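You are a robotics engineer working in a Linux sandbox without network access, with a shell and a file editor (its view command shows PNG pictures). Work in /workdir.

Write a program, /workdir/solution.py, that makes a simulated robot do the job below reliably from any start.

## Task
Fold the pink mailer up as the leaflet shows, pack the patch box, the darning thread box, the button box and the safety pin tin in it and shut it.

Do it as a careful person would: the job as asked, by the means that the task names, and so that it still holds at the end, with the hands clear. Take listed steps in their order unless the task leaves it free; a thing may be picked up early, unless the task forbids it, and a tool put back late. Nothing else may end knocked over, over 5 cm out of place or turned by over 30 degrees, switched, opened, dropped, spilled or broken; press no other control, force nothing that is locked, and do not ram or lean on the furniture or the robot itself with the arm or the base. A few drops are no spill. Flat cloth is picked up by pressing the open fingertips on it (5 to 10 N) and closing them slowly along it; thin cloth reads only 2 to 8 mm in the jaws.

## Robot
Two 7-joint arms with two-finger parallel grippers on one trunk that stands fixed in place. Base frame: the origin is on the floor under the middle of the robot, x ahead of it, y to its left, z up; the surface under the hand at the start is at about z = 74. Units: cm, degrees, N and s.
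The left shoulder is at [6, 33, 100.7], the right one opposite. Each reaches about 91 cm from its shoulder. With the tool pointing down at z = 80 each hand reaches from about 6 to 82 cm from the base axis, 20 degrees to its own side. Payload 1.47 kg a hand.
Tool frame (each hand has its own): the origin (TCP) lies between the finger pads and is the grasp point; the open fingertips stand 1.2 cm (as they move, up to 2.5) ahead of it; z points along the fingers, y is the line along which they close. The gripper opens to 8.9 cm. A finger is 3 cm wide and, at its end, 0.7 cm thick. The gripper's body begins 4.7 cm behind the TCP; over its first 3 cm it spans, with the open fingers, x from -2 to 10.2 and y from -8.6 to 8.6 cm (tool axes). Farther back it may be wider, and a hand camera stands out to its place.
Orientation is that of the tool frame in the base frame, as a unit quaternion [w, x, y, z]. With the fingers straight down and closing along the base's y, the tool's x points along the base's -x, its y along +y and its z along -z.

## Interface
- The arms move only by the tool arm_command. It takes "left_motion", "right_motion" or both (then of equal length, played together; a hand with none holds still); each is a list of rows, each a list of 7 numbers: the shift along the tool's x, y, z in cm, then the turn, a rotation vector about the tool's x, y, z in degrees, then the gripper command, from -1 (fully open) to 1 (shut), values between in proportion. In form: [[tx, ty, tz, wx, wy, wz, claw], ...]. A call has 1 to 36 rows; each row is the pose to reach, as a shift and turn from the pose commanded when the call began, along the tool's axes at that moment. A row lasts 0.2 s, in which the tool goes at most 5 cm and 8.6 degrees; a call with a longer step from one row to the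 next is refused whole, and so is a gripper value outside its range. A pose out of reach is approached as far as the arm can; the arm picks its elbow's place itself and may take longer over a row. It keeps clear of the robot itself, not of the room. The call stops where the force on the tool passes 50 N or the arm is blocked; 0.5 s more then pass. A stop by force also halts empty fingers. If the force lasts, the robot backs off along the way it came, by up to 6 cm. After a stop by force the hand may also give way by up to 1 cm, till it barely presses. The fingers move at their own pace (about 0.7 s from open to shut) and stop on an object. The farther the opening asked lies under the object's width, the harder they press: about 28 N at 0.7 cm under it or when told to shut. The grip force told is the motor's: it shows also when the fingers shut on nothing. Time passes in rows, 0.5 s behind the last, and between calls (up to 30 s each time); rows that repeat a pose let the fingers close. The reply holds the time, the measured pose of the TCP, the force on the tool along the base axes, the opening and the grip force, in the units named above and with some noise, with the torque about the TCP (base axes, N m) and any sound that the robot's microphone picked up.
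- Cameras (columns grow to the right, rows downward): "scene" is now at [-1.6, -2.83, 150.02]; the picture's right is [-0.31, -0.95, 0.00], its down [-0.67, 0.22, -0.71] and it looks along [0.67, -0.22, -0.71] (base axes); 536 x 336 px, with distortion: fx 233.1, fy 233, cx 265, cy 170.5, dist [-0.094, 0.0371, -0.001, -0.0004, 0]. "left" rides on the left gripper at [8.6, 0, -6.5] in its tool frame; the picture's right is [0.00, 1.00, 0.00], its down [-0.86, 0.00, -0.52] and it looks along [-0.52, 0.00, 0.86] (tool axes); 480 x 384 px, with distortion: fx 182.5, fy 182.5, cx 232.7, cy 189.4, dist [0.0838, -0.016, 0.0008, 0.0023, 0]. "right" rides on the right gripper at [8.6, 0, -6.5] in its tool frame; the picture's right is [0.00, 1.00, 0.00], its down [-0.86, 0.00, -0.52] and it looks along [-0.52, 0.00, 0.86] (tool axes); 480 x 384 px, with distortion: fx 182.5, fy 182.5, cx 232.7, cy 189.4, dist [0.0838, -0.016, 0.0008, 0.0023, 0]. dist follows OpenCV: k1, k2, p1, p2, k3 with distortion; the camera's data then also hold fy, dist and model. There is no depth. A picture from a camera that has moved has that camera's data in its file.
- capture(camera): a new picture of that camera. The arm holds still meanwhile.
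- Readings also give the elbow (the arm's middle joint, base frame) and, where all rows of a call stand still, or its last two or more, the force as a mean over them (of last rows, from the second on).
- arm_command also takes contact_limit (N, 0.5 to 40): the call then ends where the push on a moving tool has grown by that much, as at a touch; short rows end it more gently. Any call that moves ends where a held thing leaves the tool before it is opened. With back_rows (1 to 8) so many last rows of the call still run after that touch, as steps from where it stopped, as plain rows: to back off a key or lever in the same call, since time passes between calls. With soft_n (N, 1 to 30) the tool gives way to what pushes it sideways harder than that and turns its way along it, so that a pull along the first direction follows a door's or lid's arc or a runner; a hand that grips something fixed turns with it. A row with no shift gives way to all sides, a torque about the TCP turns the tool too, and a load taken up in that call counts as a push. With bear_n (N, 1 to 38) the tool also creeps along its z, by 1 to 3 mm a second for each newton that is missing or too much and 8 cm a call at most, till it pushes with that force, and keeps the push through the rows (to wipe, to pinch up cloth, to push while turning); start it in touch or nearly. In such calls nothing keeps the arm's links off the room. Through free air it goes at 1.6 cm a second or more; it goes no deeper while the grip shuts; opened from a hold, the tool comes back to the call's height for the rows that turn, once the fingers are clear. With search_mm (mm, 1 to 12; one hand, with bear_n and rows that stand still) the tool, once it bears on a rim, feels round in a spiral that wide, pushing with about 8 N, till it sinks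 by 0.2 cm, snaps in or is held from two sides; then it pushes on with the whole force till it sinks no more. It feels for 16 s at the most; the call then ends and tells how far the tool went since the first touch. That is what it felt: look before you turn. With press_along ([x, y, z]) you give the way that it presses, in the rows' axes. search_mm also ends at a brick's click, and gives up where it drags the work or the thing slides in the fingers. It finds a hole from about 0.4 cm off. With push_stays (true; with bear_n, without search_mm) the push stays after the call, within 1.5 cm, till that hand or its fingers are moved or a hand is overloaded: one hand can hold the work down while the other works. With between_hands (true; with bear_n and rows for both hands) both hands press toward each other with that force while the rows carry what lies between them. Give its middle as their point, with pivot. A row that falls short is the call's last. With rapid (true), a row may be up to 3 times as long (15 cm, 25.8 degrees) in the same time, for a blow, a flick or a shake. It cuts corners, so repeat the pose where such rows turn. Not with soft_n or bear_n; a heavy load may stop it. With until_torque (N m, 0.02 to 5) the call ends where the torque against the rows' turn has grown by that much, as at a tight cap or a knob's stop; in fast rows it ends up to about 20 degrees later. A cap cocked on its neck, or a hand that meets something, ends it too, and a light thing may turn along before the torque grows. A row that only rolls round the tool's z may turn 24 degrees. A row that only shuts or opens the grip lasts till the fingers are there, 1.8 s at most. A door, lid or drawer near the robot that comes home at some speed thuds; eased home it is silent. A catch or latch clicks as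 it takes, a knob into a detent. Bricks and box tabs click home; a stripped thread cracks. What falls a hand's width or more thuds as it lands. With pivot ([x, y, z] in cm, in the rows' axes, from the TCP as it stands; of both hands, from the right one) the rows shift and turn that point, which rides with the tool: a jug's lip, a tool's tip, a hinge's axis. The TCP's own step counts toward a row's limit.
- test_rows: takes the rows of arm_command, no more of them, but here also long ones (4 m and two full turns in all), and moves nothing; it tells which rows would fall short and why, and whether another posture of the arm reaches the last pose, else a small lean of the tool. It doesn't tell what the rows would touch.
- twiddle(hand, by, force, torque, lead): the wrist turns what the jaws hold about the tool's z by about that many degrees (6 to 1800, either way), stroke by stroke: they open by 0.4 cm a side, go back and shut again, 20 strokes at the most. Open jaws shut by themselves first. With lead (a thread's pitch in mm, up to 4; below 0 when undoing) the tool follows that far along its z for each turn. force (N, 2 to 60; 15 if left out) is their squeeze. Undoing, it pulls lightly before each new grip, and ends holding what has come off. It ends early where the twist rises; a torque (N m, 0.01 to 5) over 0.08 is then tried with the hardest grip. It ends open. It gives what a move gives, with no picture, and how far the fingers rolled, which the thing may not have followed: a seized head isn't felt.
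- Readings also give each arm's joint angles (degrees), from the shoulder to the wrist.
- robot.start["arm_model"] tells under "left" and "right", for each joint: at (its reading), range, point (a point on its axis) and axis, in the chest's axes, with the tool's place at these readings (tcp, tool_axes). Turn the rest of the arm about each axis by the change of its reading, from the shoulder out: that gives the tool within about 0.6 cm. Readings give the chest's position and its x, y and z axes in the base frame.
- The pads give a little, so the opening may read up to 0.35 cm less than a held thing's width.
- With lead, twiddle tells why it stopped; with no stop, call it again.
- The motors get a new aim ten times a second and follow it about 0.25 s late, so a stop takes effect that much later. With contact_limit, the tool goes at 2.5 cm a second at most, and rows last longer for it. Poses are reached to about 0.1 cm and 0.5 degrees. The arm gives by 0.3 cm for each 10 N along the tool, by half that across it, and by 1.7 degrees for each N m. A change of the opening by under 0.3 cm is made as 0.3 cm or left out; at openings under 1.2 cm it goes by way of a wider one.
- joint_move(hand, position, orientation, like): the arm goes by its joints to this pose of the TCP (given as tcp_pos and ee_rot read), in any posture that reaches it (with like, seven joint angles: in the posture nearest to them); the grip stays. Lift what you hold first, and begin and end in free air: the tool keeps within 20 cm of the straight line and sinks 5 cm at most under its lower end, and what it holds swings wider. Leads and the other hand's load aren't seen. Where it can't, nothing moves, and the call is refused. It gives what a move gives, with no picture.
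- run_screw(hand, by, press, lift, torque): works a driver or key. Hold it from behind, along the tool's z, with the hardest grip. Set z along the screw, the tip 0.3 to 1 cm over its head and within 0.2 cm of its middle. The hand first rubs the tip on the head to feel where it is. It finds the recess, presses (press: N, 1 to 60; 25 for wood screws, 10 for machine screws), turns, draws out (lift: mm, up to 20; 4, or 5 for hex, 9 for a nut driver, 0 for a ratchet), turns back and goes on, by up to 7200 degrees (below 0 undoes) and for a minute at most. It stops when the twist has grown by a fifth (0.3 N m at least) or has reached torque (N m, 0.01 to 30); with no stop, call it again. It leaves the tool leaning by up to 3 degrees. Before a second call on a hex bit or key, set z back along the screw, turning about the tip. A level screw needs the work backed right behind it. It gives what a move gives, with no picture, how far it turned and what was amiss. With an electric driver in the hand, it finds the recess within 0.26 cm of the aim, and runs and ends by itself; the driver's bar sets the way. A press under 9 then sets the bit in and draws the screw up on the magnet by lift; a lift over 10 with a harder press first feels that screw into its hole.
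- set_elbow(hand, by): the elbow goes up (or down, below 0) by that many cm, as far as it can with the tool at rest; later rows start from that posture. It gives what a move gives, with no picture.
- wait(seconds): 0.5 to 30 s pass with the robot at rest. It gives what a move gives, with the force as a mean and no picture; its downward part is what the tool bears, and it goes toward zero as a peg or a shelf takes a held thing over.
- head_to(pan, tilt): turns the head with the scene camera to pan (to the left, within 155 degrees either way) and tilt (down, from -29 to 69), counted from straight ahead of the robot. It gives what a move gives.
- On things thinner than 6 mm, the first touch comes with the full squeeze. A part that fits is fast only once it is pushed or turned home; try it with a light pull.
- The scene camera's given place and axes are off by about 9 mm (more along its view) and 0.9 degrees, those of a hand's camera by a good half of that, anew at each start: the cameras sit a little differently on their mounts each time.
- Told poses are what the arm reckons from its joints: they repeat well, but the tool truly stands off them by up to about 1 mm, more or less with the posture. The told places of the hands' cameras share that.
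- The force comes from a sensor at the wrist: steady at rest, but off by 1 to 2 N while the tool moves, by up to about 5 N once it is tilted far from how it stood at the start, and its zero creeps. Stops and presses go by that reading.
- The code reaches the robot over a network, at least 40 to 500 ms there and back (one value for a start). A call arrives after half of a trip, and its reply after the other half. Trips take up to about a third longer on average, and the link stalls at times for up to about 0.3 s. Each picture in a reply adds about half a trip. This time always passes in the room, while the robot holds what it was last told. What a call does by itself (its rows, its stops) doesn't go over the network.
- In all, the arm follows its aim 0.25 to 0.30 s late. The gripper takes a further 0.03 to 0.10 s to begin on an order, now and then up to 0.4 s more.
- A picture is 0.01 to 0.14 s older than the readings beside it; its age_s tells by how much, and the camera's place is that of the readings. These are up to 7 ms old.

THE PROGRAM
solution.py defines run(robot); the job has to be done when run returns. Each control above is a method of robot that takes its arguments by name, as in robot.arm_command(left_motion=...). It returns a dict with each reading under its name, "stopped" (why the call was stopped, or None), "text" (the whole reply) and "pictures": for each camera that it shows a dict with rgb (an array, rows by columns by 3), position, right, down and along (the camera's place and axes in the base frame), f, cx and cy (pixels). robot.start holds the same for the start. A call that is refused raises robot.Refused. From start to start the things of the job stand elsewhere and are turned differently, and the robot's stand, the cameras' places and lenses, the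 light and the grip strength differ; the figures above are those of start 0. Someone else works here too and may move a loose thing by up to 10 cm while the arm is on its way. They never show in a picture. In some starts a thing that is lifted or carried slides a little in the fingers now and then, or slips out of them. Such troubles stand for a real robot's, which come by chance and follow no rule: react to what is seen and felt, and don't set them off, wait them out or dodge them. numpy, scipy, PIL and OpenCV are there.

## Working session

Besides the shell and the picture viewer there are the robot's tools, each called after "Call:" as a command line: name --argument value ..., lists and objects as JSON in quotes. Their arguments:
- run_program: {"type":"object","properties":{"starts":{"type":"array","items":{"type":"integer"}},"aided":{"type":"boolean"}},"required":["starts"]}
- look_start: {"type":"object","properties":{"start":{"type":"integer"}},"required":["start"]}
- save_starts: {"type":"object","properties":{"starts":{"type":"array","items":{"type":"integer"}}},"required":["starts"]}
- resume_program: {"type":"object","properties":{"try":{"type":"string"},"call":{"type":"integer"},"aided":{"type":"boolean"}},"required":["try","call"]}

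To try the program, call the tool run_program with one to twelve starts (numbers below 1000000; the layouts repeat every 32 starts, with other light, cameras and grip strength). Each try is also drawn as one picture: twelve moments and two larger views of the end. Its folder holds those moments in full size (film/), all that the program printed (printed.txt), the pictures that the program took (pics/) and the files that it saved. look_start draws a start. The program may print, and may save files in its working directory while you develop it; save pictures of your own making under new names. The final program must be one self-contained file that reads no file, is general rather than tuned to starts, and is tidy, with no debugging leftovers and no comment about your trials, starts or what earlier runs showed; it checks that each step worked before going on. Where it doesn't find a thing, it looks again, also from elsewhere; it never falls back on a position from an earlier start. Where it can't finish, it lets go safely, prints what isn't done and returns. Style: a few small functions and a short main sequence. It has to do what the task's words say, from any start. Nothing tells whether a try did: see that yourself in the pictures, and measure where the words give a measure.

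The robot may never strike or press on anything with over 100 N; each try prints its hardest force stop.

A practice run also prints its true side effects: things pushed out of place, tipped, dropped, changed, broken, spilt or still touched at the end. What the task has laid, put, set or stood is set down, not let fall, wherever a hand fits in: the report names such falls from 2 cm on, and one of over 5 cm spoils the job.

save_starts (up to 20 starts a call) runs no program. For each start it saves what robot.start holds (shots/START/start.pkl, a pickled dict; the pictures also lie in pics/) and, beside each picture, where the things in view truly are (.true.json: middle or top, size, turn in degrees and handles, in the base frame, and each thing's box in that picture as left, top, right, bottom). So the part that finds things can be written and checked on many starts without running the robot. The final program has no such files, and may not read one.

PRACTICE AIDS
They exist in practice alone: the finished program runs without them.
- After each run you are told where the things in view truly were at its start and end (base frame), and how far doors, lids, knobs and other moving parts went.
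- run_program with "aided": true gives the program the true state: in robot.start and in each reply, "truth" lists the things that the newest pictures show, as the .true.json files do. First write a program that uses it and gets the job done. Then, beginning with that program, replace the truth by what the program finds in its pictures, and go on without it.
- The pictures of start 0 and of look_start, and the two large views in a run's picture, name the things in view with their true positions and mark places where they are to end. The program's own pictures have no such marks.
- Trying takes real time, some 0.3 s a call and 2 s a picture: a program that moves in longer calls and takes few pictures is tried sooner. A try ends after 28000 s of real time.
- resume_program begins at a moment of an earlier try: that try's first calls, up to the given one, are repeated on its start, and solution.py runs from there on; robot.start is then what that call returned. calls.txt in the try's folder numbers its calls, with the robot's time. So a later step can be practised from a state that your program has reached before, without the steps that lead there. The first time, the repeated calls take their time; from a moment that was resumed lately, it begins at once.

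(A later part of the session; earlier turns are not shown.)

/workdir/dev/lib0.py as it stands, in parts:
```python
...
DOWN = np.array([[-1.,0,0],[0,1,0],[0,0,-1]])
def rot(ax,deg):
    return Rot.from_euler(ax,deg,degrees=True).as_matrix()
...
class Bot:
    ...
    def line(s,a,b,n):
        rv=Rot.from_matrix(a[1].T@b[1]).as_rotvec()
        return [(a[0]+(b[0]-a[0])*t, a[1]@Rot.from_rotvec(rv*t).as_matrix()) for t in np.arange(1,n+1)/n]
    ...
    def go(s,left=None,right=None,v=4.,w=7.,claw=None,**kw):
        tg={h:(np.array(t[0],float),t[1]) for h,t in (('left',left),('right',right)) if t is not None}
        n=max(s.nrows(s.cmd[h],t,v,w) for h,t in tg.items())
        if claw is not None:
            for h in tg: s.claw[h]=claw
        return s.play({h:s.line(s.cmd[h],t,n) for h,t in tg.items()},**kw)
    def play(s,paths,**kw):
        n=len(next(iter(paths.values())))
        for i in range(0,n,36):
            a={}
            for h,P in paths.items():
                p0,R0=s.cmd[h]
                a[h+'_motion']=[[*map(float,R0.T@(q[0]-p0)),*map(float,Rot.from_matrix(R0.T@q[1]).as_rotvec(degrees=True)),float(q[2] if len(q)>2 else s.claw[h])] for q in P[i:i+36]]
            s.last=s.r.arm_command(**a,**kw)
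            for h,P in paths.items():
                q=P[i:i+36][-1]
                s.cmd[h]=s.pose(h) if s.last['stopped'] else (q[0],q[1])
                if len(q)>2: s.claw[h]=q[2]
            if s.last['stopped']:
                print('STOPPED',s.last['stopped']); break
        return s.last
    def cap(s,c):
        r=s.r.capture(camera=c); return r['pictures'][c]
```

View /workdir/tmp/a.png

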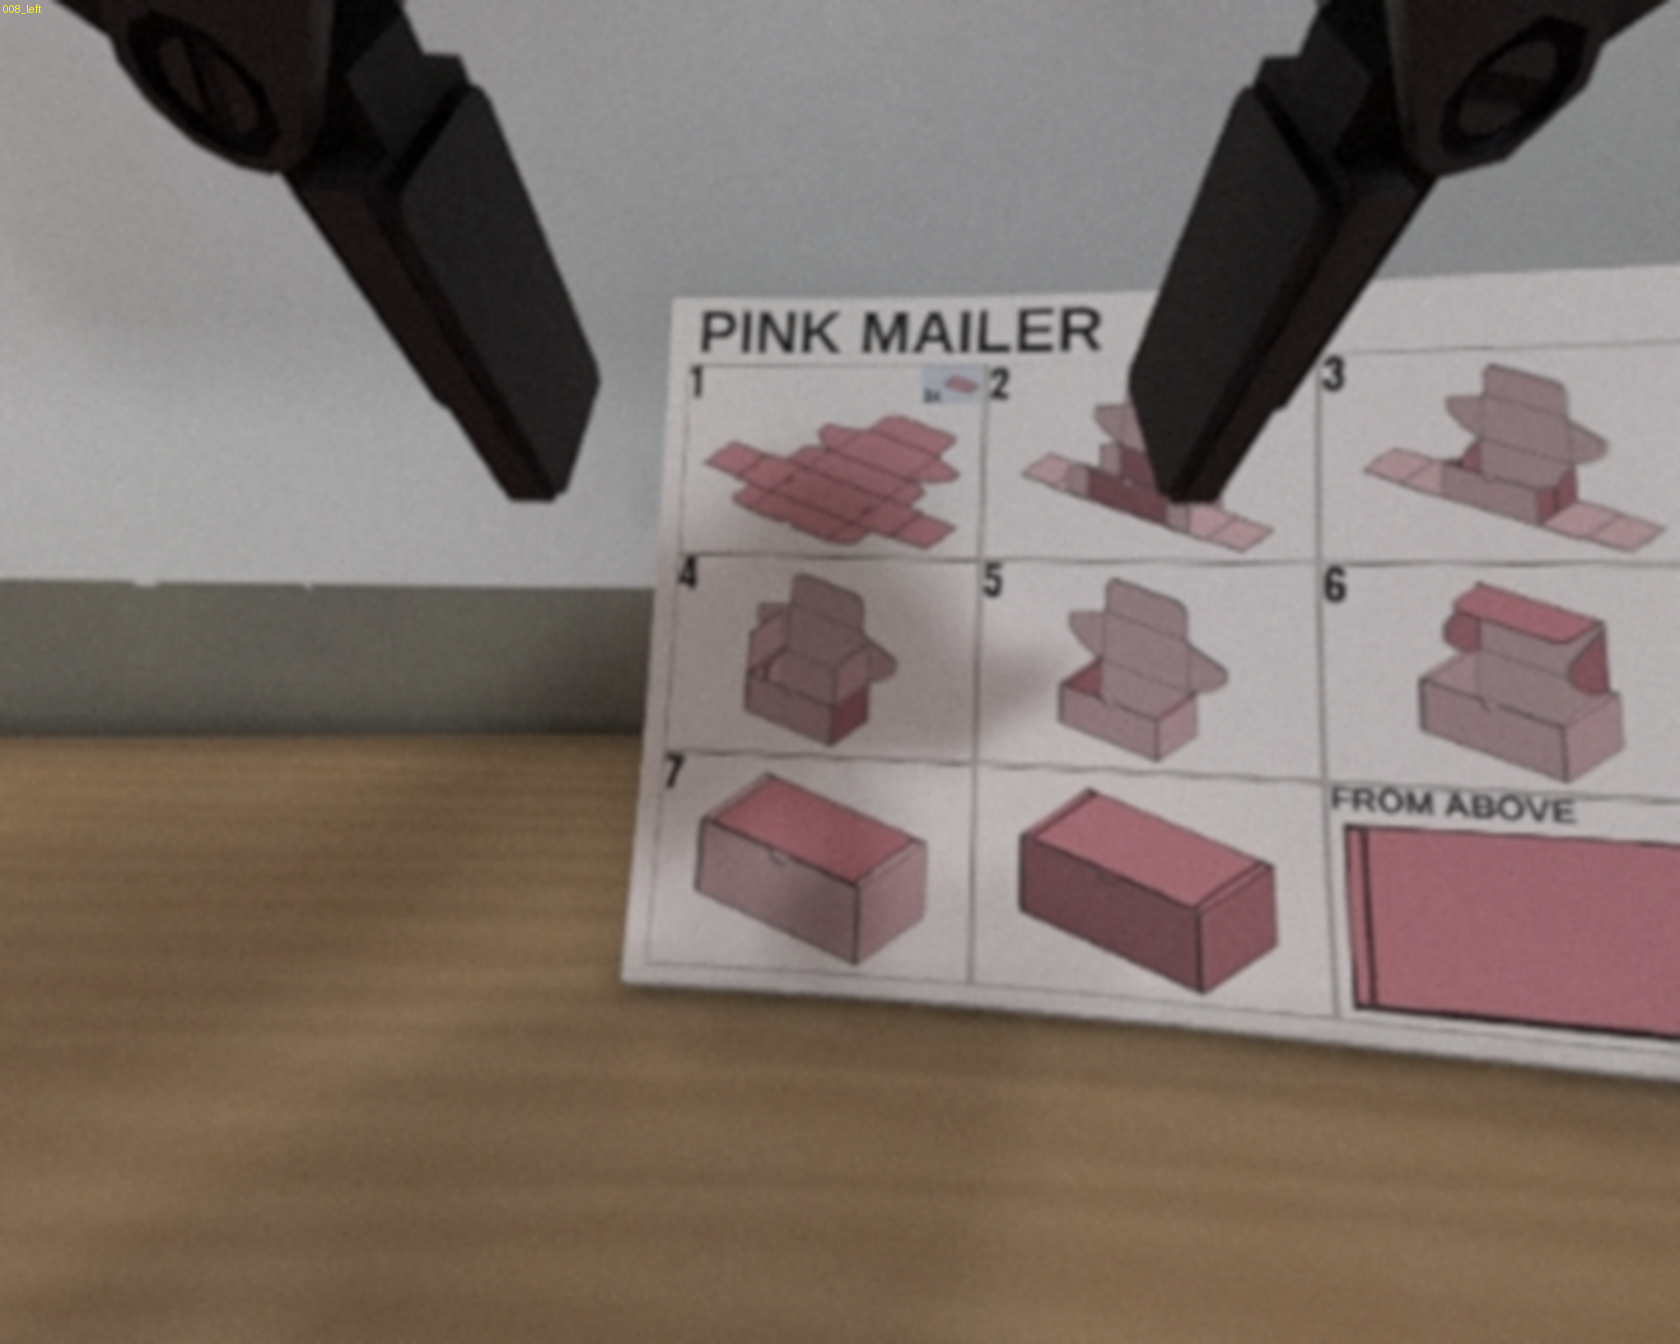

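View /workdir/tmp/b.png

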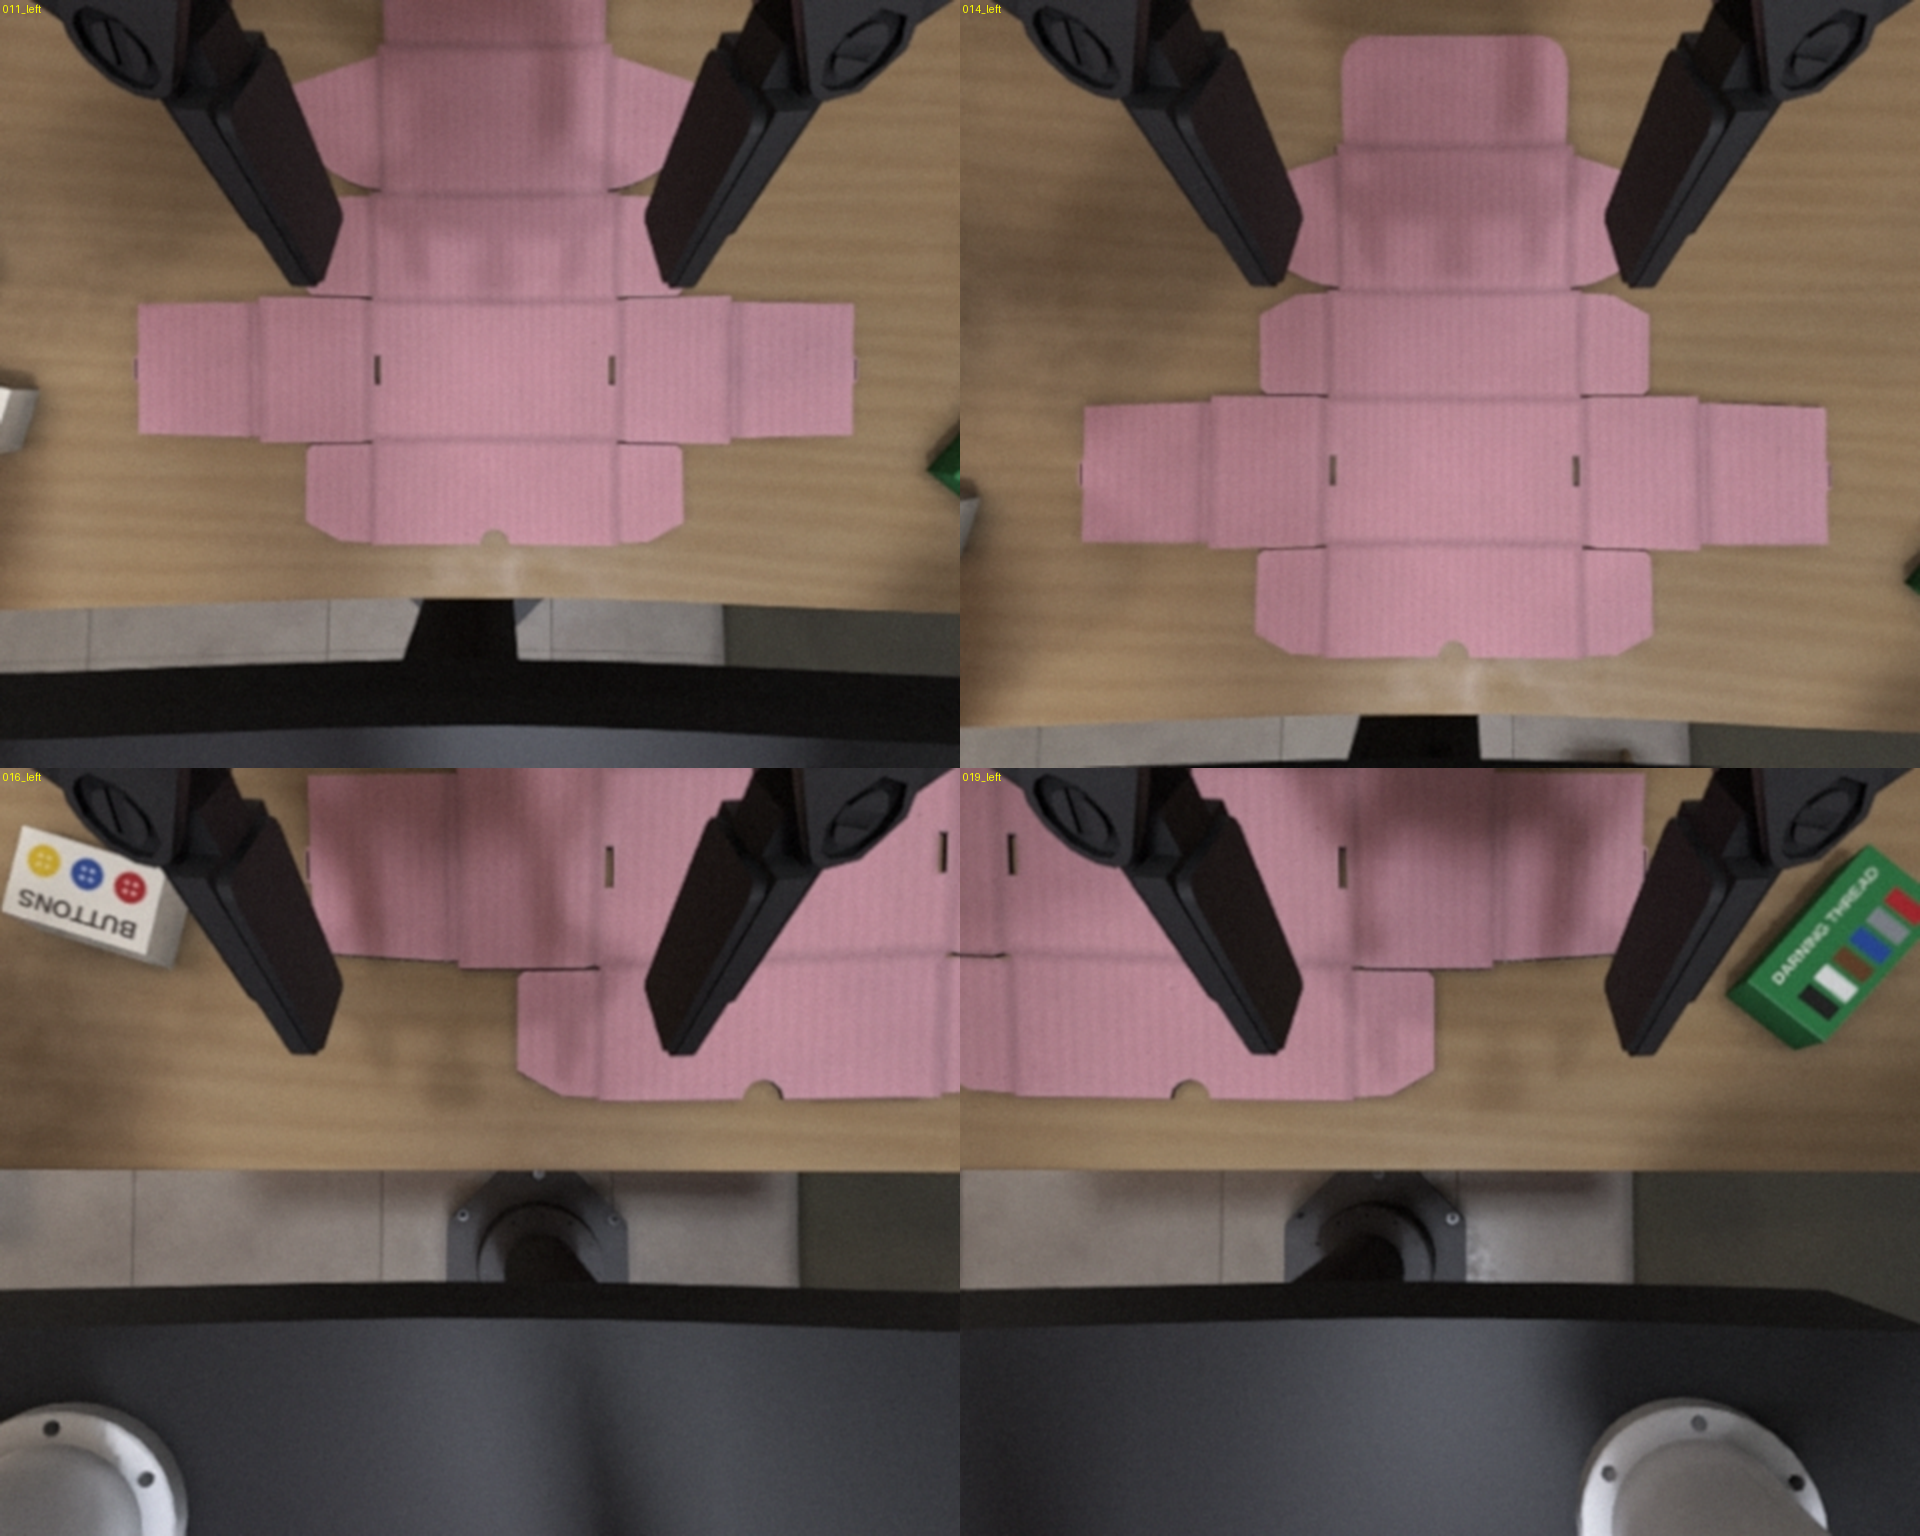

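```bash
cd /workdir; cat > tmp/ortho.py <<'E'
import json,numpy as np,cv2
def load(f):
    c=json.load(open(f+'.json')); c['rgb']=cv2.imread(f+'.png'); return c
def proj(c,P):
    d=P-np.array(c['position']); z=d@np.array(c['along']); x=d@np.array(c['right'])/z; y=d@np.array(c['down'])/z
    k1,k2,p1,p2,k3=c['dist']; r=x*x+y*y; g=1+k1*r+k2*r*r+k3*r**3
    return np.stack([c['f']*(x*g+2*p1*x*y+p2*(r+2*x*x))+c['cx'], c['fy']*(y*g+p1*(r+2*y*y)+2*p2*x*y)+c['cy']],-1)
S=30
X,Y=np.meshgrid(np.arange(32,-15,-1/S),np.arange(28,-28,-1/S),indexing='ij')
P=np.stack([X+41.8,Y-5,X*0+74.28],-1)
out=[]
for n in ['011','014']:
    c=load(f'runs/004_start31/pics/{n}_left'); uv=proj(c,P).astype('f4')
    o=cv2.remap(c['rgb'],uv[...,0],uv[...,1],cv2.INTER_CUBIC); out.append(o)
g=[o.max(-1)>90 for o in out]
o=np.where((g[1]&(X>5))[...,None]|~g[0][...,None],out[1],out[0]); o=out[1].copy()
for x in range(-14,32,2):
    r=int((32-x)*S); cv2.line(o,(0,r),(o.shape[1],r),(255,255,0) if x%10==0 else (120,120,120),1); cv2.putText(o,str(x),(2,r-2),0,.5,(0,255,255))
for y in range(-26,28,2):
    r=int((28-y)*S); cv2.line(o,(r,0),(r,o.shape[0]),(255,255,0) if y%10==0 else (120,120,120),1); cv2.putText(o,str(y),(r,14),0,.5,(0,255,255))
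cv2.imwrite('tmp/o.png',o)
E
python3 tmp/ortho.py; python3 -c "import mujoco; print(mujoco.__version__)"
```

```text
3.10.0
```

View /workdir/tmp/o.png

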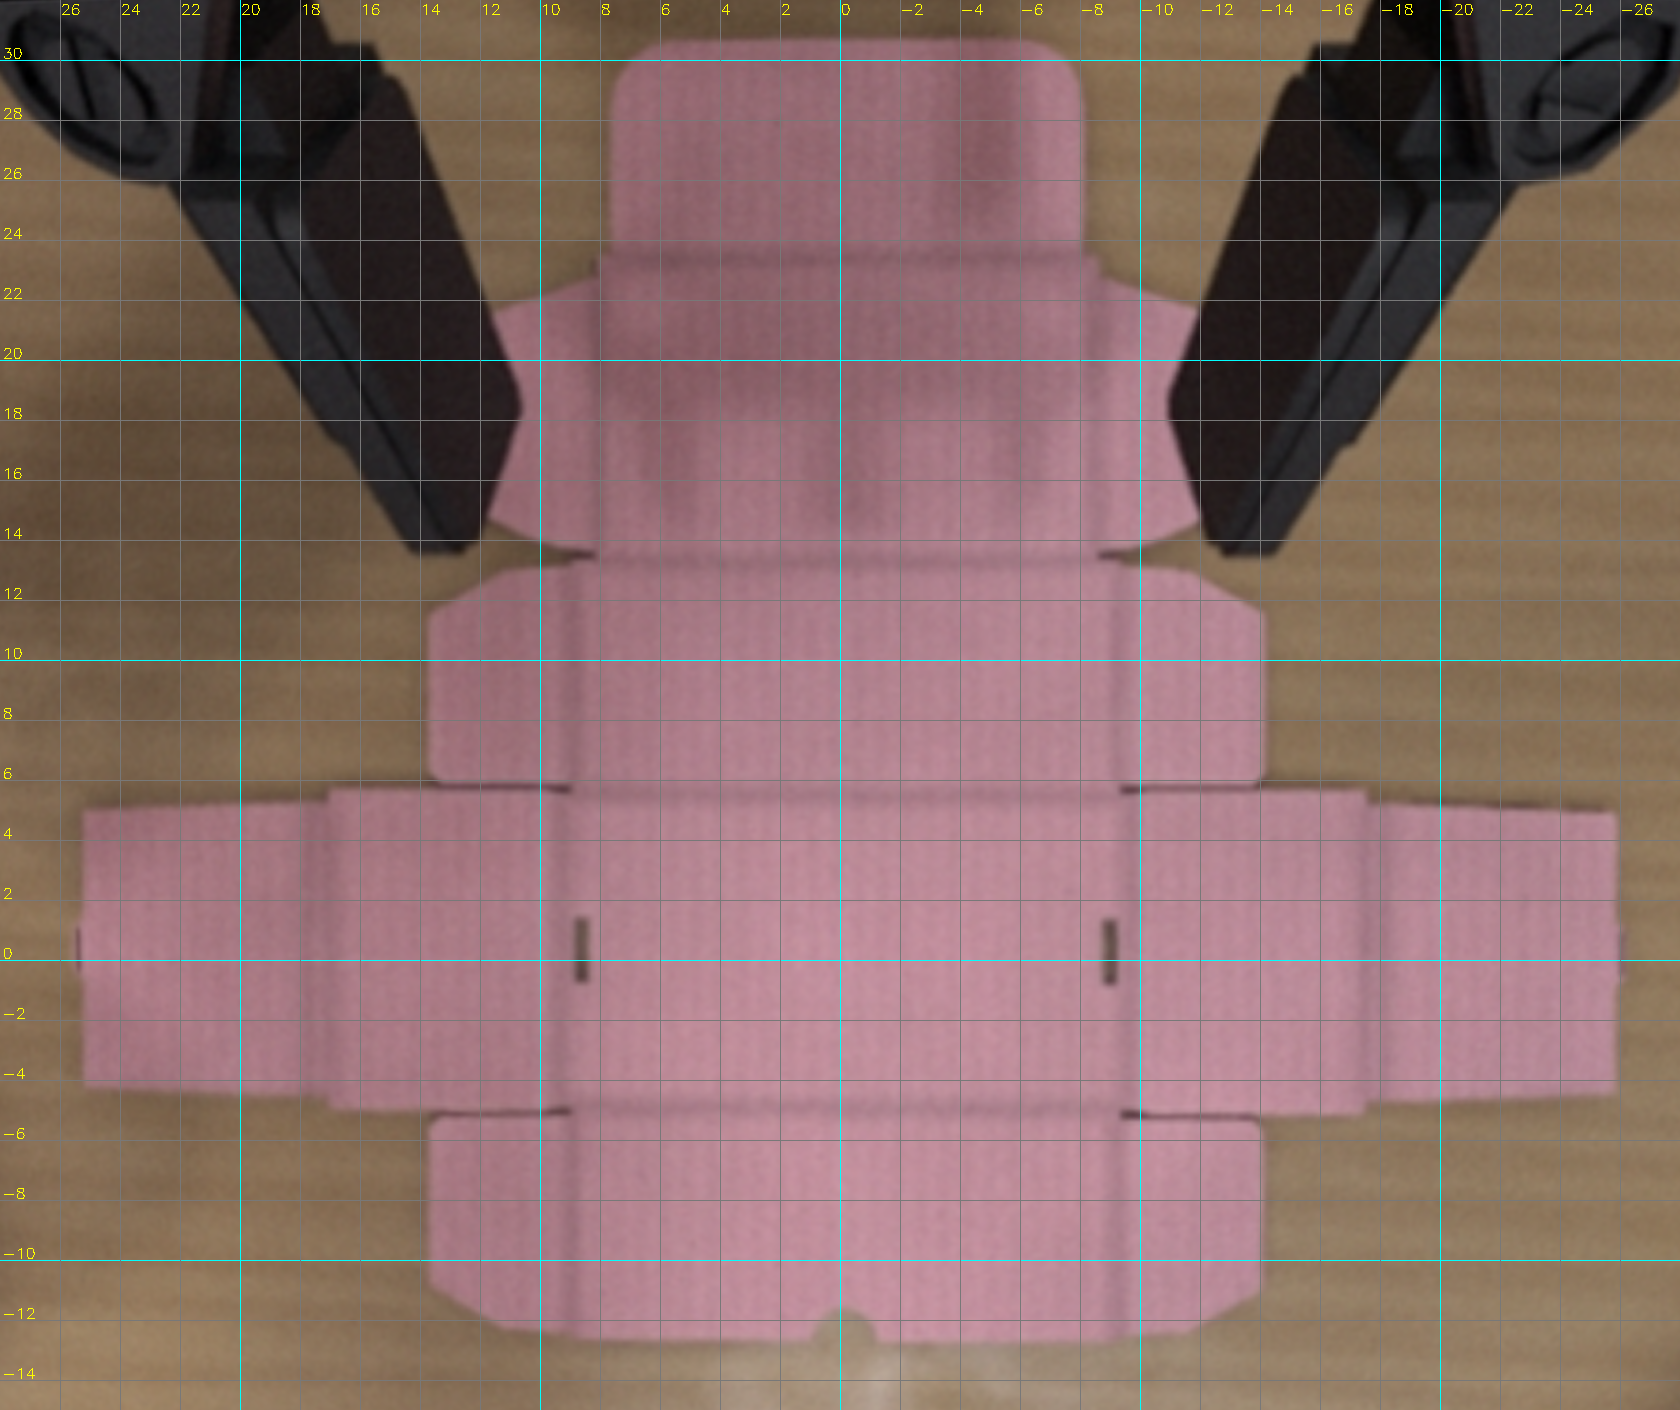

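```bash
cd /workdir; cat >> dev/lib0.py <<'E'
SH={'left':'L','right':'R','front':'f','back':'b','ear':'E','wall':'W','inner':'i','outer':'o','top':'t','lid':'l','wing':'G','tuck':'T','flap':''}
def short(n): return ''.join(SH[w] for w in n.split()[2:])
def angles(r): return {short(t['name']):t['now'] for t in r.get('truth',[]) if 'now' in t}
def mailer(r):
    for t in r.get('truth',[]):
        if t['name']=='pink mailer': return t
def log(b,tag='',hands=('left','right')):
    r=b.last; m=mailer(r)
    s=f"{tag:8s}"
    for h in hands: s+=f" {h[0].upper()}{np.array(r[h+'_tcp_pos'])} F{np.array(r[h+'_contact_force'])}"
    s+=' '+' '.join(f'{k}={v:.0f}' for k,v in sorted(angles(r).items()) if abs(v)>.5)
    if m: s+=f" M{m['centre']} {m['yaw']} {m['tilt']}"
    for l in r['text'].split('\n'):
        if 'sound' in l or 'hear' in l: s+=' '+l
    print(s)
def tipR(tip,R,d=2.45): return (np.array(tip,float)-R[:,2]*d,R)
E
cat > dev/e2.py <<'E'
def run(robot):
    b=Bot(robot); M=np.array([41.8,-5,74.])
    b.go(right=tipR(M+[0,-5,4],DOWN),left=tipR(M+[0,27,4],DOWN),claw=1); log(b,'above')
    b.go(right=tipR(M+[0,-5,-1],DOWN),v=.2,contact_limit=8); log(b,'press'); print(b.last['text'])
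    b.go(left=tipR(M+[0,27,-1],DOWN),v=.2,contact_limit=2); log(b,'touch')
    for i in range(6):
        p,R=b.cmd['left']; b.go(left=(p+[0,0,.04],R)); log(b,'up',['left'])
        if b.last['left_contact_force'][2]<.4: break
    p,R=b.cmd['left']
    b.go(left=(p+[0,-2,0],R),v=.1,contact_limit=2); log(b,'edge')
    p,R=b.cmd['left']; 
    H=np.array([41.8,-5+17.7,74.13]); r=p[1]-.7-H[1]; print('r',r)
    for a in [2,4,6,9,12,16,20,30,40,50,60,70,80,90]:
        t=np.radians(a); rr=r-.05
        b.go(left=(p+[0,rr*np.cos(t)-r,rr*np.sin(t)],R),v=.3); log(b,f'a{a}',['left'])
        if a in (12,40,90): b.cap('scene')
    p,R=b.cmd['left']
    b.go(left=(p+[0,12,0],R),v=1); log(b,'rel')
    b.last=robot.wait(seconds=5); log(b,'rel'); b.cap('scene'); log(b)
E
cat dev/lib0.py dev/e2.py > solution.py
```

```text
(no output)
```

Call:
run_program --starts '[31]' --aided true

```text
start 31: the program ran to its end; ended at 51 s after 25 calls; force stops 0; side effects: kit mailer is still touched; picture: runs/005_start31/film.png
truly, at the start (base frame, cm): pink mailer middle [41.8, -5.0, 74.1], turned -90.0 degrees; patch box middle [51.7, 33.8, 74.8], turned 12.0 degrees; pink mailer inside top [42.2, -5.0, 74.3], turned -90.0 degrees; darning thread box middle [36.4, -39.7, 74.8], turned -40.0 degrees; button box middle [39.1, 30.8, 74.8], turned 74.0 degrees; safety pin tin middle [51.3, -40.8, 74.8], turned -148.0 degrees; pink mailer left inner wall middle [41.8, 16.5, 74.1], turned to 0.0 degrees (shut 90.0, open 0.0); pink mailer right inner wall middle [41.8, -26.5, 74.1], turned to 0.0 degrees (shut 90.0, open 0.0); pink mailer left wall top middle [41.8, 12.4, 74.1], turned to 0.0 degrees (shut 90.0, open 0.0); pink mailer right wall top middle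 [41.8, -22.4, 74.1], turned to 0.0 degrees (shut 90.0, open 0.0); pink mailer left back ear middle [50.6, 6.3, 74.1], turned to 0.0 degrees (shut 90.0, open 0.0); pink mailer right outer wall middle [41.8, -18.2, 74.1], turned to -0.0 degrees (shut 90.0, open 0.0); pink mailer left outer wall middle [41.8, 8.2, 74.1], turned to -0.0 degrees (shut 90.0, open 0.0); pink mailer right back ear middle [50.7, -16.3, 74.1], turned to 0.0 degrees (shut 90.0, open 0.0); pink mailer left lid wing middle [59.5, 6.1, 74.1], turned to 0.0 degrees (shut 90.0, open 0.0); pink mailer right lid wing middle [59.5, -16.0, 74.1], turned to 0.0 degrees (shut 90.0, open 0.0)
truly, at the end (base frame, cm): pink mailer middle [42.0, -5.8, 74.1], turned -90.0 degrees; patch box middle [51.7, 33.8, 74.8], turned 12.0 degrees; pink mailer inside top [42.4, -5.8, 74.3], turned -90.0 degrees; darning thread box middle [36.4, -39.7, 74.8], turned -40.0 degrees; button box middle [39.1, 30.8, 74.8], turned 74.0 degrees; safety pin tin middle [51.3, -40.8, 74.8], turned -148.0 degrees; pink mailer right outer wall middle [42.1, -19.0, 74.1], turned to 0.0 degrees (shut 90.0, open 0.0); pink mailer front wall middle [33.0, -5.9, 74.2], turned to 0.0 degrees (shut 90.0, open 0.0); pink mailer back wall middle [51.0, -5.8, 74.1], turned to 0.0 degrees (shut 90.0, open 0.0); pink mailer right front ear middle [33.2, -17.2, 74.2], turned to 0.0 degrees (shut 90.0, open 0.0); pink mailer right back ear middle [50.9, -17.1, 74.2], turned to 0.0 degrees (shut 90.0, open 0.0); pink mailer right wall top middle [42.1, -23.2, 74.1], turned to -0.0 degrees (shut 90.0, open 0.0); pink mailer left inner wall middle [41.8, 15.6, 74.2], turned to -0.0 degrees (shut 90.0, open 0.0); pink mailer left wall top middle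 [41.8, 11.5, 74.2], turned to 0.0 degrees (shut 90.0, open 0.0); pink mailer right inner wall middle [42.1, -27.3, 74.1], turned to 0.0 degrees (shut 90.0, open 0.0); pink mailer left outer wall middle [41.9, 7.4, 74.2], turned to 0.0 degrees (shut 90.0, open 0.0)
truly, parts that move: pink mailer left inner wall turns from 90 (shut) to 0 (open) degrees: 0 at the start, 0 to 0 on the way, -0 at the end; pink mailer right inner wall turns from 90 (shut) to 0 (open) degrees: 0 at the start, 0 to 0 on the way, 0 at the end; pink mailer left wall top turns from 90 (shut) to 0 (open) degrees: 0 at the start, 0 to 0 on the way, 0 at the end; pink mailer right wall top turns from 90 (shut) to 0 (open) degrees: 0 at the start, 0 to 0 on the way, -0 at the end; pink mailer left back ear turns from 90 (shut) to 0 (open) degrees: 0 at the start, 0 to 0 on the way, 0 at the end; pink mailer right outer wall turns from 90 (shut) to 0 (open) degrees: -0 at the start, -0 to -0 on the way, 0 at the end; pink mailer left outer wall turns from 90 (shut) to 0 (open) degrees: -0 at the start, -0 to -0 on the way, 0 at the end; pink mailer right back ear turns from 90 (shut) to 0 (open) degrees: 0 at the start, 0 to 0 on the way, 0 at the end

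right_elbow: [12.2, -20.71, 127.09]
right joints allow a turn about the tool's z of: [360.0, -20.0]
chest position: [0.01, 0.0, 100.69]
chest axes: [[1.0, 0.0, 0.0], [0.0, 1.0, 0.0], [0.0, 0.0, 1.0]]
head pan, tilt: [-2.4, 58.0]
stopped in row 22 (right hand): the force on the tool changed by as much as was asked; the commanded pose now lies on the row's line, as far along as the tool got
STOPPED stopped in row 22 (left hand): the force on the tool changed by as much as was asked; the commanded pose now lies on the row's line, as far along as the tool got
touch    L[41.83 22.02 76.43] F[-0.1 -0.1 -0.1] R[ 41.81 -10.05  76.76] F[-0.4 -0.3  0.5]  M[41.8, -5.0, 74.1] -90.0 0
up       L[41.85 22.01 76.44] F[-0.1 -0.2 -0.2]  M[41.8, -5.0, 74.1] -90.0 0
STOPPED stopped in row 18 (left hand): the force on the tool changed by as much as was asked; the commanded pose now lies on the row's line, as far along as the tool got
edge     L[41.89 20.5  76.42] F[-0.2  0.3  0. ] R[ 41.8  -10.04  76.76] F[-0.5 -0.1  0.5]  M[42.0, -5.8, 74.1] -90.0 0
r 7.100000000000001
a2       L[41.83 20.41 76.69] F[-0.1 -0.1  0.1]  M[42.0, -5.8, 74.1] -90.0 0
a4       L[41.83 20.43 76.94] F[-0.4  0.1 -0.2]  M[42.0, -5.8, 74.1] -90.0 0
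a6       L[41.82 20.43 77.18] F[-0.1 -0.1  0.4]  M[42.0, -5.8, 74.1] -90.0 0
a9       L[41.8  20.33 77.55] F[-0.1  0.3  0. ]  M[42.0, -5.8, 74.1] -90.0 0
a12      L[41.78 20.26 77.9 ] F[ 0.2 -0.1 -0.1]  M[42.0, -5.8, 74.1] -90.0 0
a16      L[41.78 20.14 78.36] F[-0.4 -0.3  0.1]  M[42.0, -5.8, 74.1] -90.0 0
a20      L[41.82 20.02 78.85] F[ 0.  -0.1  0. ]  M[42.0, -5.8, 74.1] -90.0 0
a30      L[41.83 19.46 79.98] F[ 0.2 -0.3 -0.2]  M[42.0, -5.8, 74.1] -90.0 0
a40      L[41.82 18.74 81.  ] F[-0.2  0.  -0.1]  M[42.0, -5.8, 74.1] -90.0 0
a50      L[41.87 17.91 81.85] F[-0.3 -0.1 -0.3]  M[42.0, -5.8, 74.1] -90.0 0
a60      L[41.83 16.89 82.54] F[ 0.   0.1 -0.2]  M[42.0, -5.8, 74.1] -90.0 0
a70      L[41.8  15.73 83.08] F[ 0.2 -0.2 -0.3]  M[42.0, -5.8, 74.1] -90.0 0
a80      L[41.82 14.54 83.45] F[-0.1  0.1  0.3]  M[42.0, -5.8, 74.1] -90.0 0
a90      L[41.82 13.4  83.5 ] F[-0.1  0.2  0.2]  M[42.0, -5.8, 74.1] -90.0 0
rel      L[41.81 25.36 83.51] F[0.4 0.1 0.2] R[ 41.81 -10.05  76.76] F[-0.3 -0.2  0.7]  M[42.0, -5.8, 74.1] -90.0 0
rel      L[41.82 25.33 83.51] F[ 0.2  0.1 -0.2] R[ 41.81 -10.05  76.76] F[-0.3 -0.1  0.5]  M[42.0, -5.8, 74.1] -90.0 0
         L[41.82 25.33 83.51] F[ 0.2  0.1 -0.2] R[ 41.81 -10.05  76.76] F[-0.3 -0.1  0.5]  M[42.0, -5.8, 74.1] -90.0 0
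```

```bash
cd /workdir; cat $(ls -d runs/* | tail -1)/printed.txt | head -90
```

```text
above    L[41.87 21.97 80.41] F[ 0.  -0.1  0.1] R[ 41.84 -10.16  80.45] F[ 0.1  0.2 -0.2]  M[41.8, -5.0, 74.1] -90.0 0
STOPPED stopped in row 22 (right hand): the force on the tool changed by as much as was asked; the commanded pose now lies on the row's line, as far along as the tool got
press    L[41.85 22.01 80.43] F[ 0.  -0.1  0. ] R[ 41.81 -10.06  76.76] F[-0.7 -0.8  1.3]  M[41.8, -5.0, 74.1] -90.0 0
clock: 7.5
left_tcp_pos: [41.85, 22.01, 80.43]
left_ee_rot: [-0.002, -0.001, 1.0, 0.001]
left_contact_force: [0.0, -0.1, 0.0]
left_torque: [0.01, 0.0, 0.0]
left_width: 0.0
left_gripper_force: 17.1
left_joint angles: [10.4, -0.1, 6.6, 147.9, 0.0, 32.4, -162.9]
left_elbow: [11.0, 31.49, 130.01]
right_tcp_pos: [41.81, -10.06, 76.76]
right_ee_rot: [-0.001, 0.001, 1.0, 0.001]
right_contact_force: [-0.7, -0.8, 1.3]
right_torque: [0.04, -0.03, -0.01]
right_width: 0.0
right_gripper_force: 15.0
right_joint angles: [78.5, 19.3, -43.8, 137.2, 26.2, 31.4, -166.5]
right_elbow: [12.2, -20.71, 127.09]
right joints allow a turn about the tool's z of: [360.0, -20.0]
chest position: [0.01, 0.0, 100.69]
chest axes: [[1.0, 0.0, 0.0], [0.0, 1.0, 0.0], [0.0, 0.0, 1.0]]
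head pan, tilt: [-2.4, 58.0]
stopped in row 22 (right hand): the force on the tool changed by as much as was asked; the commanded pose now lies on the row's line, as far along as the tool got
STOPPED stopped in row 22 (left hand): the force on the tool changed by as much as was asked; the commanded pose now lies on the row's line, as far along as the tool got
touch    L[41.83 22.02 76.43] F[-0.1 -0.1 -0.1] R[ 41.81 -10.05  76.76] F[-0.4 -0.3  0.5]  M[41.8, -5.0, 74.1] -90.0 0
up       L[41.85 22.01 76.44] F[-0.1 -0.2 -0.2]  M[41.8, -5.0, 74.1] -90.0 0
STOPPED stopped in row 18 (left hand): the force on the tool changed by as much as was asked; the commanded pose now lies on the row's line, as far along as the tool got
edge     L[41.89 20.5  76.42] F[-0.2  0.3  0. ] R[ 41.8  -10.04  76.76] F[-0.5 -0.1  0.5]  M[42.0, -5.8, 74.1] -90.0 0
r 7.100000000000001
a2       L[41.83 20.41 76.69] F[-0.1 -0.1  0.1]  M[42.0, -5.8, 74.1] -90.0 0
a4       L[41.83 20.43 76.94] F[-0.4  0.1 -0.2]  M[42.0, -5.8, 74.1] -90.0 0
a6       L[41.82 20.43 77.18] F[-0.1 -0.1  0.4]  M[42.0, -5.8, 74.1] -90.0 0
a9       L[41.8  20.33 77.55] F[-0.1  0.3  0. ]  M[42.0, -5.8, 74.1] -90.0 0
a12      L[41.78 20.26 77.9 ] F[ 0.2 -0.1 -0.1]  M[42.0, -5.8, 74.1] -90.0 0
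a16      L[41.78 20.14 78.36] F[-0.4 -0.3  0.1]  M[42.0, -5.8, 74.1] -90.0 0
a20      L[41.82 20.02 78.85] F[ 0.  -0.1  0. ]  M[42.0, -5.8, 74.1] -90.0 0
a30      L[41.83 19.46 79.98] F[ 0.2 -0.3 -0.2]  M[42.0, -5.8, 74.1] -90.0 0
a40      L[41.82 18.74 81.  ] F[-0.2  0.  -0.1]  M[42.0, -5.8, 74.1] -90.0 0
a50      L[41.87 17.91 81.85] F[-0.3 -0.1 -0.3]  M[42.0, -5.8, 74.1] -90.0 0
a60      L[41.83 16.89 82.54] F[ 0.   0.1 -0.2]  M[42.0, -5.8, 74.1] -90.0 0
a70      L[41.8  15.73 83.08] F[ 0.2 -0.2 -0.3]  M[42.0, -5.8, 74.1] -90.0 0
a80      L[41.82 14.54 83.45] F[-0.1  0.1  0.3]  M[42.0, -5.8, 74.1] -90.0 0
a90      L[41.82 13.4  83.5 ] F[-0.1  0.2  0.2]  M[42.0, -5.8, 74.1] -90.0 0
rel      L[41.81 25.36 83.51] F[0.4 0.1 0.2] R[ 41.81 -10.05  76.76] F[-0.3 -0.2  0.7]  M[42.0, -5.8, 74.1] -90.0 0
rel      L[41.82 25.33 83.51] F[ 0.2  0.1 -0.2] R[ 41.81 -10.05  76.76] F[-0.3 -0.1  0.5]  M[42.0, -5.8, 74.1] -90.0 0
         L[41.82 25.33 83.51] F[ 0.2  0.1 -0.2] R[ 41.81 -10.05  76.76] F[-0.3 -0.1  0.5]  M[42.0, -5.8, 74.1] -90.0 0
```

```bash
cd /workdir; sed -i "s/print('STOPPED',s.last\['stopped'\]); break/print('STOP',s.last['stopped'][:70]); break/" dev/lib0.py; cat > dev/e2.py <<'E'
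def run(robot):
    b=Bot(robot); M=np.array([41.8,-5,74.])
    b.go(right=tipR(M+[0,-5,1],DOWN),left=tipR(M+[0,26.6,1],DOWN),claw=1); log(b,'above')
    b.go(right=tipR(M+[0,-5,-.2],DOWN),v=.2); log(b,'press')
    b.go(left=tipR(M+[0,26.6,0.03],DOWN),v=.2); log(b,'touch')
    for i in range(8):
        p,R=b.cmd['left']; b.go(left=(p+[0,-.1,0],R),v=.1); log(b,'edge',['left'])
        if b.last['left_contact_force'][1]>2.5: break
    p,R=b.cmd['left']; 
    H=np.array([41.8,-5+17.7,74.13]); r=p[1]-.7-H[1]; print('r',r)
    for a in [1,2,4,6,9,12,16,20,30,40,50,60,70,80,90]:
        t=np.radians(a); rr=r
        b.go(left=(p+[0,rr*np.cos(t)-r,rr*np.sin(t)],R),v=.3); log(b,f'a{a}',['left'])
        if a in (12,40,90): b.cap('scene')
    p,R=b.cmd['left']
    b.go(left=(p+[0,12,0],R),v=1); log(b,'rel')
    b.last=robot.wait(seconds=5); log(b,'rel'); b.cap('scene'); log(b)
E
cat dev/lib0.py dev/e2.py > solution.py
```

```text
(no output)
```

Call:
run_program --starts '[31]' --aided true

```text
start 31: the program ran to its end; ended at 51 s after 32 calls; force stops 0; side effects: kit mailer is still touched; picture: runs/006_start31/film.png
truly, at the start (base frame, cm): pink mailer middle [41.8, -5.0, 74.1], turned -90.0 degrees; patch box middle [51.7, 33.8, 74.8], turned 12.0 degrees; pink mailer inside top [42.2, -5.0, 74.3], turned -90.0 degrees; darning thread box middle [36.4, -39.7, 74.8], turned -40.0 degrees; button box middle [39.1, 30.8, 74.8], turned 74.0 degrees; safety pin tin middle [51.3, -40.8, 74.8], turned -148.0 degrees; pink mailer left inner wall middle [41.8, 16.5, 74.1], turned to 0.0 degrees (shut 90.0, open 0.0); pink mailer right inner wall middle [41.8, -26.5, 74.1], turned to 0.0 degrees (shut 90.0, open 0.0); pink mailer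 left wall top middle [41.8, 12.4, 74.1], turned to 0.0 degrees (shut 90.0, open 0.0); pink mailer right wall top middle [41.8, -22.4, 74.1], turned to 0.0 degrees (shut 90.0, open 0.0); pink mailer left back ear middle [50.6, 6.3, 74.1], turned to 0.0 degrees (shut 90.0, open 0.0); pink mailer right outer wall middle [41.8, -18.2, 74.1], turned to -0.0 degrees (shut 90.0, open 0.0); pink mailer left outer wall middle [41.8, 8.2, 74.1], turned to -0.0 degrees (shut 90.0, open 0.0); pink mailer right back ear middle [50.7, -16.3, 74.1], turned to 0.0 degrees (shut 90.0, open 0.0); pink mailer left lid wing middle [59.5, 6.1, 74.1], turned to 0.0 degrees (shut 90.0, open 0.0); pink mailer right lid wing middle [59.5, -16.0, 74.1], turned to 0.0 degrees (shut 90.0, open 0.0)
truly, at the end (base frame, cm): pink mailer middle [41.9, -4.9, 74.1], turned -90.0 degrees; patch box middle [51.7, 33.8, 74.8], turned 12.0 degrees; pink mailer inside top [42.3, -4.9, 74.3], turned -90.0 degrees; darning thread box middle [36.4, -39.7, 74.8], turned -40.0 degrees; button box middle [39.1, 30.8, 74.8], turned 74.0 degrees; safety pin tin middle [51.3, -40.8, 74.8], turned -148.0 degrees; pink mailer right outer wall middle [41.9, -18.1, 74.1], turned to 0.0 degrees (shut 90.0, open 0.0); pink mailer front wall middle [32.9, -4.9, 74.1], turned to 0.0 degrees (shut 90.0, open 0.0); pink mailer back wall middle [50.9, -4.9, 74.1], turned to 0.0 degrees (shut 90.0, open 0.0); pink mailer right front ear middle [33.1, -16.2, 74.2], turned to 0.0 degrees (shut 90.0, open 0.0); pink mailer right back ear middle [50.8, -16.2, 74.2], turned to 0.0 degrees (shut 90.0, open 0.0); pink mailer right wall top middle [41.9, -22.3, 74.2], turned to -0.0 degrees (shut 90.0, open 0.0); pink mailer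 left inner wall middle [41.9, 16.5, 74.2], turned to -0.0 degrees (shut 90.0, open 0.0); pink mailer left wall top middle [41.9, 12.5, 74.2], turned to -0.0 degrees (shut 90.0, open 0.0); pink mailer right inner wall middle [41.9, -26.4, 74.2], turned to -0.0 degrees (shut 90.0, open 0.0); pink mailer left outer wall middle [41.9, 8.3, 74.2], turned to 0.0 degrees (shut 90.0, open 0.0)
truly, parts that move: pink mailer left inner wall turns from 90 (shut) to 0 (open) degrees: 0 at the start, 0 to 0 on the way, -0 at the end; pink mailer right inner wall turns from 90 (shut) to 0 (open) degrees: 0 at the start, 0 to 0 on the way, -0 at the end; pink mailer left wall top turns from 90 (shut) to 0 (open) degrees: 0 at the start, 0 to 0 on the way, -0 at the end; pink mailer right wall top turns from 90 (shut) to 0 (open) degrees: 0 at the start, 0 to 0 on the way, -0 at the end; pink mailer left back ear turns from 90 (shut) to 0 (open) degrees: 0 at the start, 0 to 0 on the way, 0 at the end; pink mailer right outer wall turns from 90 (shut) to 0 (open) degrees: -0 at the start, -0 to -0 on the way, 0 at the end; pink mailer left outer wall turns from 90 (shut) to 0 (open) degrees: -0 at the start, -0 to -0 on the way, 0 at the end; pink mailer right back ear turns from 90 (shut) to 0 (open) degrees: 0 at the start, 0 to 0 on the way, 0 at the end
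above    L[41.74 21.58 77.39] F[-0.2 -0.2 -0.1] R[ 41.76 -10.01  77.4 ] F[ 0.  -0.3  0. ]  M[41.8, -5.0, 74.1] -90.0 0
press    L[41.77 21.56 77.44] F[-0.2 -0.1 -0.1] R[ 41.8  -10.06  76.74] F[-4.9 -3.1 14.2]  M[41.8, -5.0, 74.1] -90.0 0
touch    L[41.78 21.54 76.44] F[-0.1 -0.3 -0.4] R[ 41.81 -10.06  76.74] F[-4.7 -2.9 14. ]  M[41.8, -5.0, 74.1] -90.0 0
edge     L[41.8  21.54 76.46] F[-0.1 -0.2 -0.4]  M[41.8, -5.0, 74.1] -90.0 0
edge     L[41.77 21.44 76.49] F[-0.2  0.  -0.2]  M[41.8, -5.0, 74.1] -90.0 0
edge     L[41.85 21.34 76.48] F[0.1 0.  0.1]  M[41.8, -5.0, 74.1] -90.0 0
edge     L[41.83 21.24 76.52] F[ 0.2 -0.2 -0.2]  M[41.8, -5.0, 74.1] -90.0 0
edge     L[41.81 21.13 76.55] F[-0.2  0.4  0.6]  M[41.8, -5.0, 74.1] -90.0 0
edge     L[41.82 21.07 76.61] F[-0.6  1.9  3.5]  M[41.8, -5.0, 74.1] -90.0 0
edge     L[41.85 20.94 76.66] F[-0.6  2.4  4.1]  M[41.8, -5.0, 74.1] -90.0 0
edge     L[41.86 20.93 76.64] F[-1.   2.7  4.7]  M[41.8, -5.0, 74.1] -90.0 0
r 7.3999999999999915
a1       L[41.85 20.84 76.68] F[0.  1.4 2.1]  M[41.8, -5.0, 74.1] -90.0 0
a2       L[41.8 20.8 76.7] F[0.2 0.  0.2]  M[41.8, -5.0, 74.1] -90.0 0
a4       L[41.79 20.79 76.99] F[-0.4 -0.1 -0.2]  M[41.8, -5.0, 74.1] -90.0 0
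a6       L[41.85 20.81 77.26] F[-0.2  0.2  0. ]  M[41.9, -5.0, 74.1] -90.0 0
a9       L[41.77 20.7  77.64] F[-0.2 -0.1 -0.2]  M[41.9, -5.0, 74.1] -90.0 0
a12      L[41.83 20.59 77.99] F[ 0.   0.1 -0.4]  M[41.9, -5.0, 74.1] -90.0 0
a16      L[41.79 20.5  78.46] F[ 0.1 -0.1 -0.2]  M[41.9, -5.0, 74.1] -90.0 0
a20      L[41.81 20.3  79.02] F[ 0.1  0.  -0.3]  M[41.9, -4.9, 74.1] -90.0 0
a30      L[41.81 19.76 80.19] F[-0.3 -0.1 -0.2]  M[41.9, -4.9, 74.1] -90.0 0
a40      L[41.78 19.07 81.19] F[0.  0.2 0.1]  M[41.9, -4.9, 74.1] -90.0 0
a50      L[41.83 18.16 82.15] F[-0.2 -0.1 -0.1]  M[41.9, -4.9, 74.1] -90.0 0
a60      L[41.8  17.13 82.9 ] F[-0.2  0.  -0.2]  M[41.9, -4.9, 74.1] -90.0 0
a70      L[41.77 15.92 83.47] F[ 0.   0.1 -0.5]  M[41.9, -4.9, 74.1] -90.0 0
a80      L[41.79 14.68 83.8 ] F[-0.1  0.1  0.3]  M[41.9, -4.9, 74.1] -90.0 0
a90      L[41.79 13.36 83.82] F[-0.2  0.1  0.3]  M[41.9, -4.9, 74.1] -90.0 0
rel      L[41.76 25.41 83.81] F[ 0.1 -0.1 -0.3] R[ 41.89 -10.    76.73] F[-2.8 -2.  12.9]  M[41.9, -4.9, 74.1] -90.0 0
rel      L[41.76 25.37 83.82] F[ 0.1 -0.2 -0.2] R[ 41.9  -10.    76.73] F[-2.7 -1.9 12.5]  M[41.9, -4.9, 74.1] -90.0 0
         L[41.76 25.37 83.82] F[ 0.1 -0.2 -0.2] R[ 41.9  -10.    76.73] F[-2.7 -1.9 12.5]  M[41.9, -4.9, 74.1] -90.0 0
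```

```bash
cd /workdir; cat > dev/e2.py <<'E'
def trial(b,name,R,claw,off,M,X=3.1):
    """off: contact corner in tool frame"""
    off=np.array(off,float)
    def at(y,z): return (M+[X,y,z]-R@off,R)
    b.go(left=(b.cmd['left'][0]+[0,0,3],b.cmd['left'][1]))
    b.go(left=at(26,4),claw=claw); b.go(left=at(26,.5),v=1); b.go(left=at(25.6,.03),v=.2); y=25.6
    log(b,name,['left'])
    for i in range(10):
        y-=.1; b.go(left=at(y,0.03),v=.1)
        if b.last['left_contact_force'][1]>2.5: break
    log(b,f'y{y:.1f}',['left'])
    r=y-17.7
    for a in [1,2,4,8,16,30]:
        t=np.radians(a); b.go(left=at(17.7+r*np.cos(t),.03+r*np.sin(t)),v=.3); log(b,f'a{a}',['left'])
    b.go(left=at(27,r*np.sin(t)),v=1); log(b,'rel',[])
def run(robot):
    b=Bot(robot); M=np.array([41.8,-5,74.])
    b.go(right=tipR(M+[0,-5,1],DOWN),left=tipR(M+[0,26.6,1],DOWN),claw=1)
    b.go(right=tipR(M+[0,-5,-.2],DOWN),v=.2); log(b,'press')
    trial(b,'back',DOWN,1,[0,-.7,2.43],M)
    trial(b,'side',rot('z',90)@DOWN,1,[-1.5,0,2.43],M) if 0 else None
    trial(b,'side',rot('z',-90)@DOWN,1,[-1.5,0,2.43],M) if 0 else None
    trial(b,'pad',rot('x',-5)@DOWN,-1,[0,4.45,1.2],M)
E
cat dev/lib0.py dev/e2.py > solution.py; python3 -c "
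exec(open('dev/lib0.py').read())
print(rot('x',-5)@DOWN@[0,4.45,1.2], rot('z',90)@DOWN,rot('z',-90)@DOWN)"
```

```text
[ 0.    4.33 -1.58] [[-0. -1.  0.]
 [-1.  0.  0.]
 [ 0.  0. -1.]] [[-0.  1.  0.]
 [ 1.  0.  0.]
 [ 0.  0. -1.]]
```

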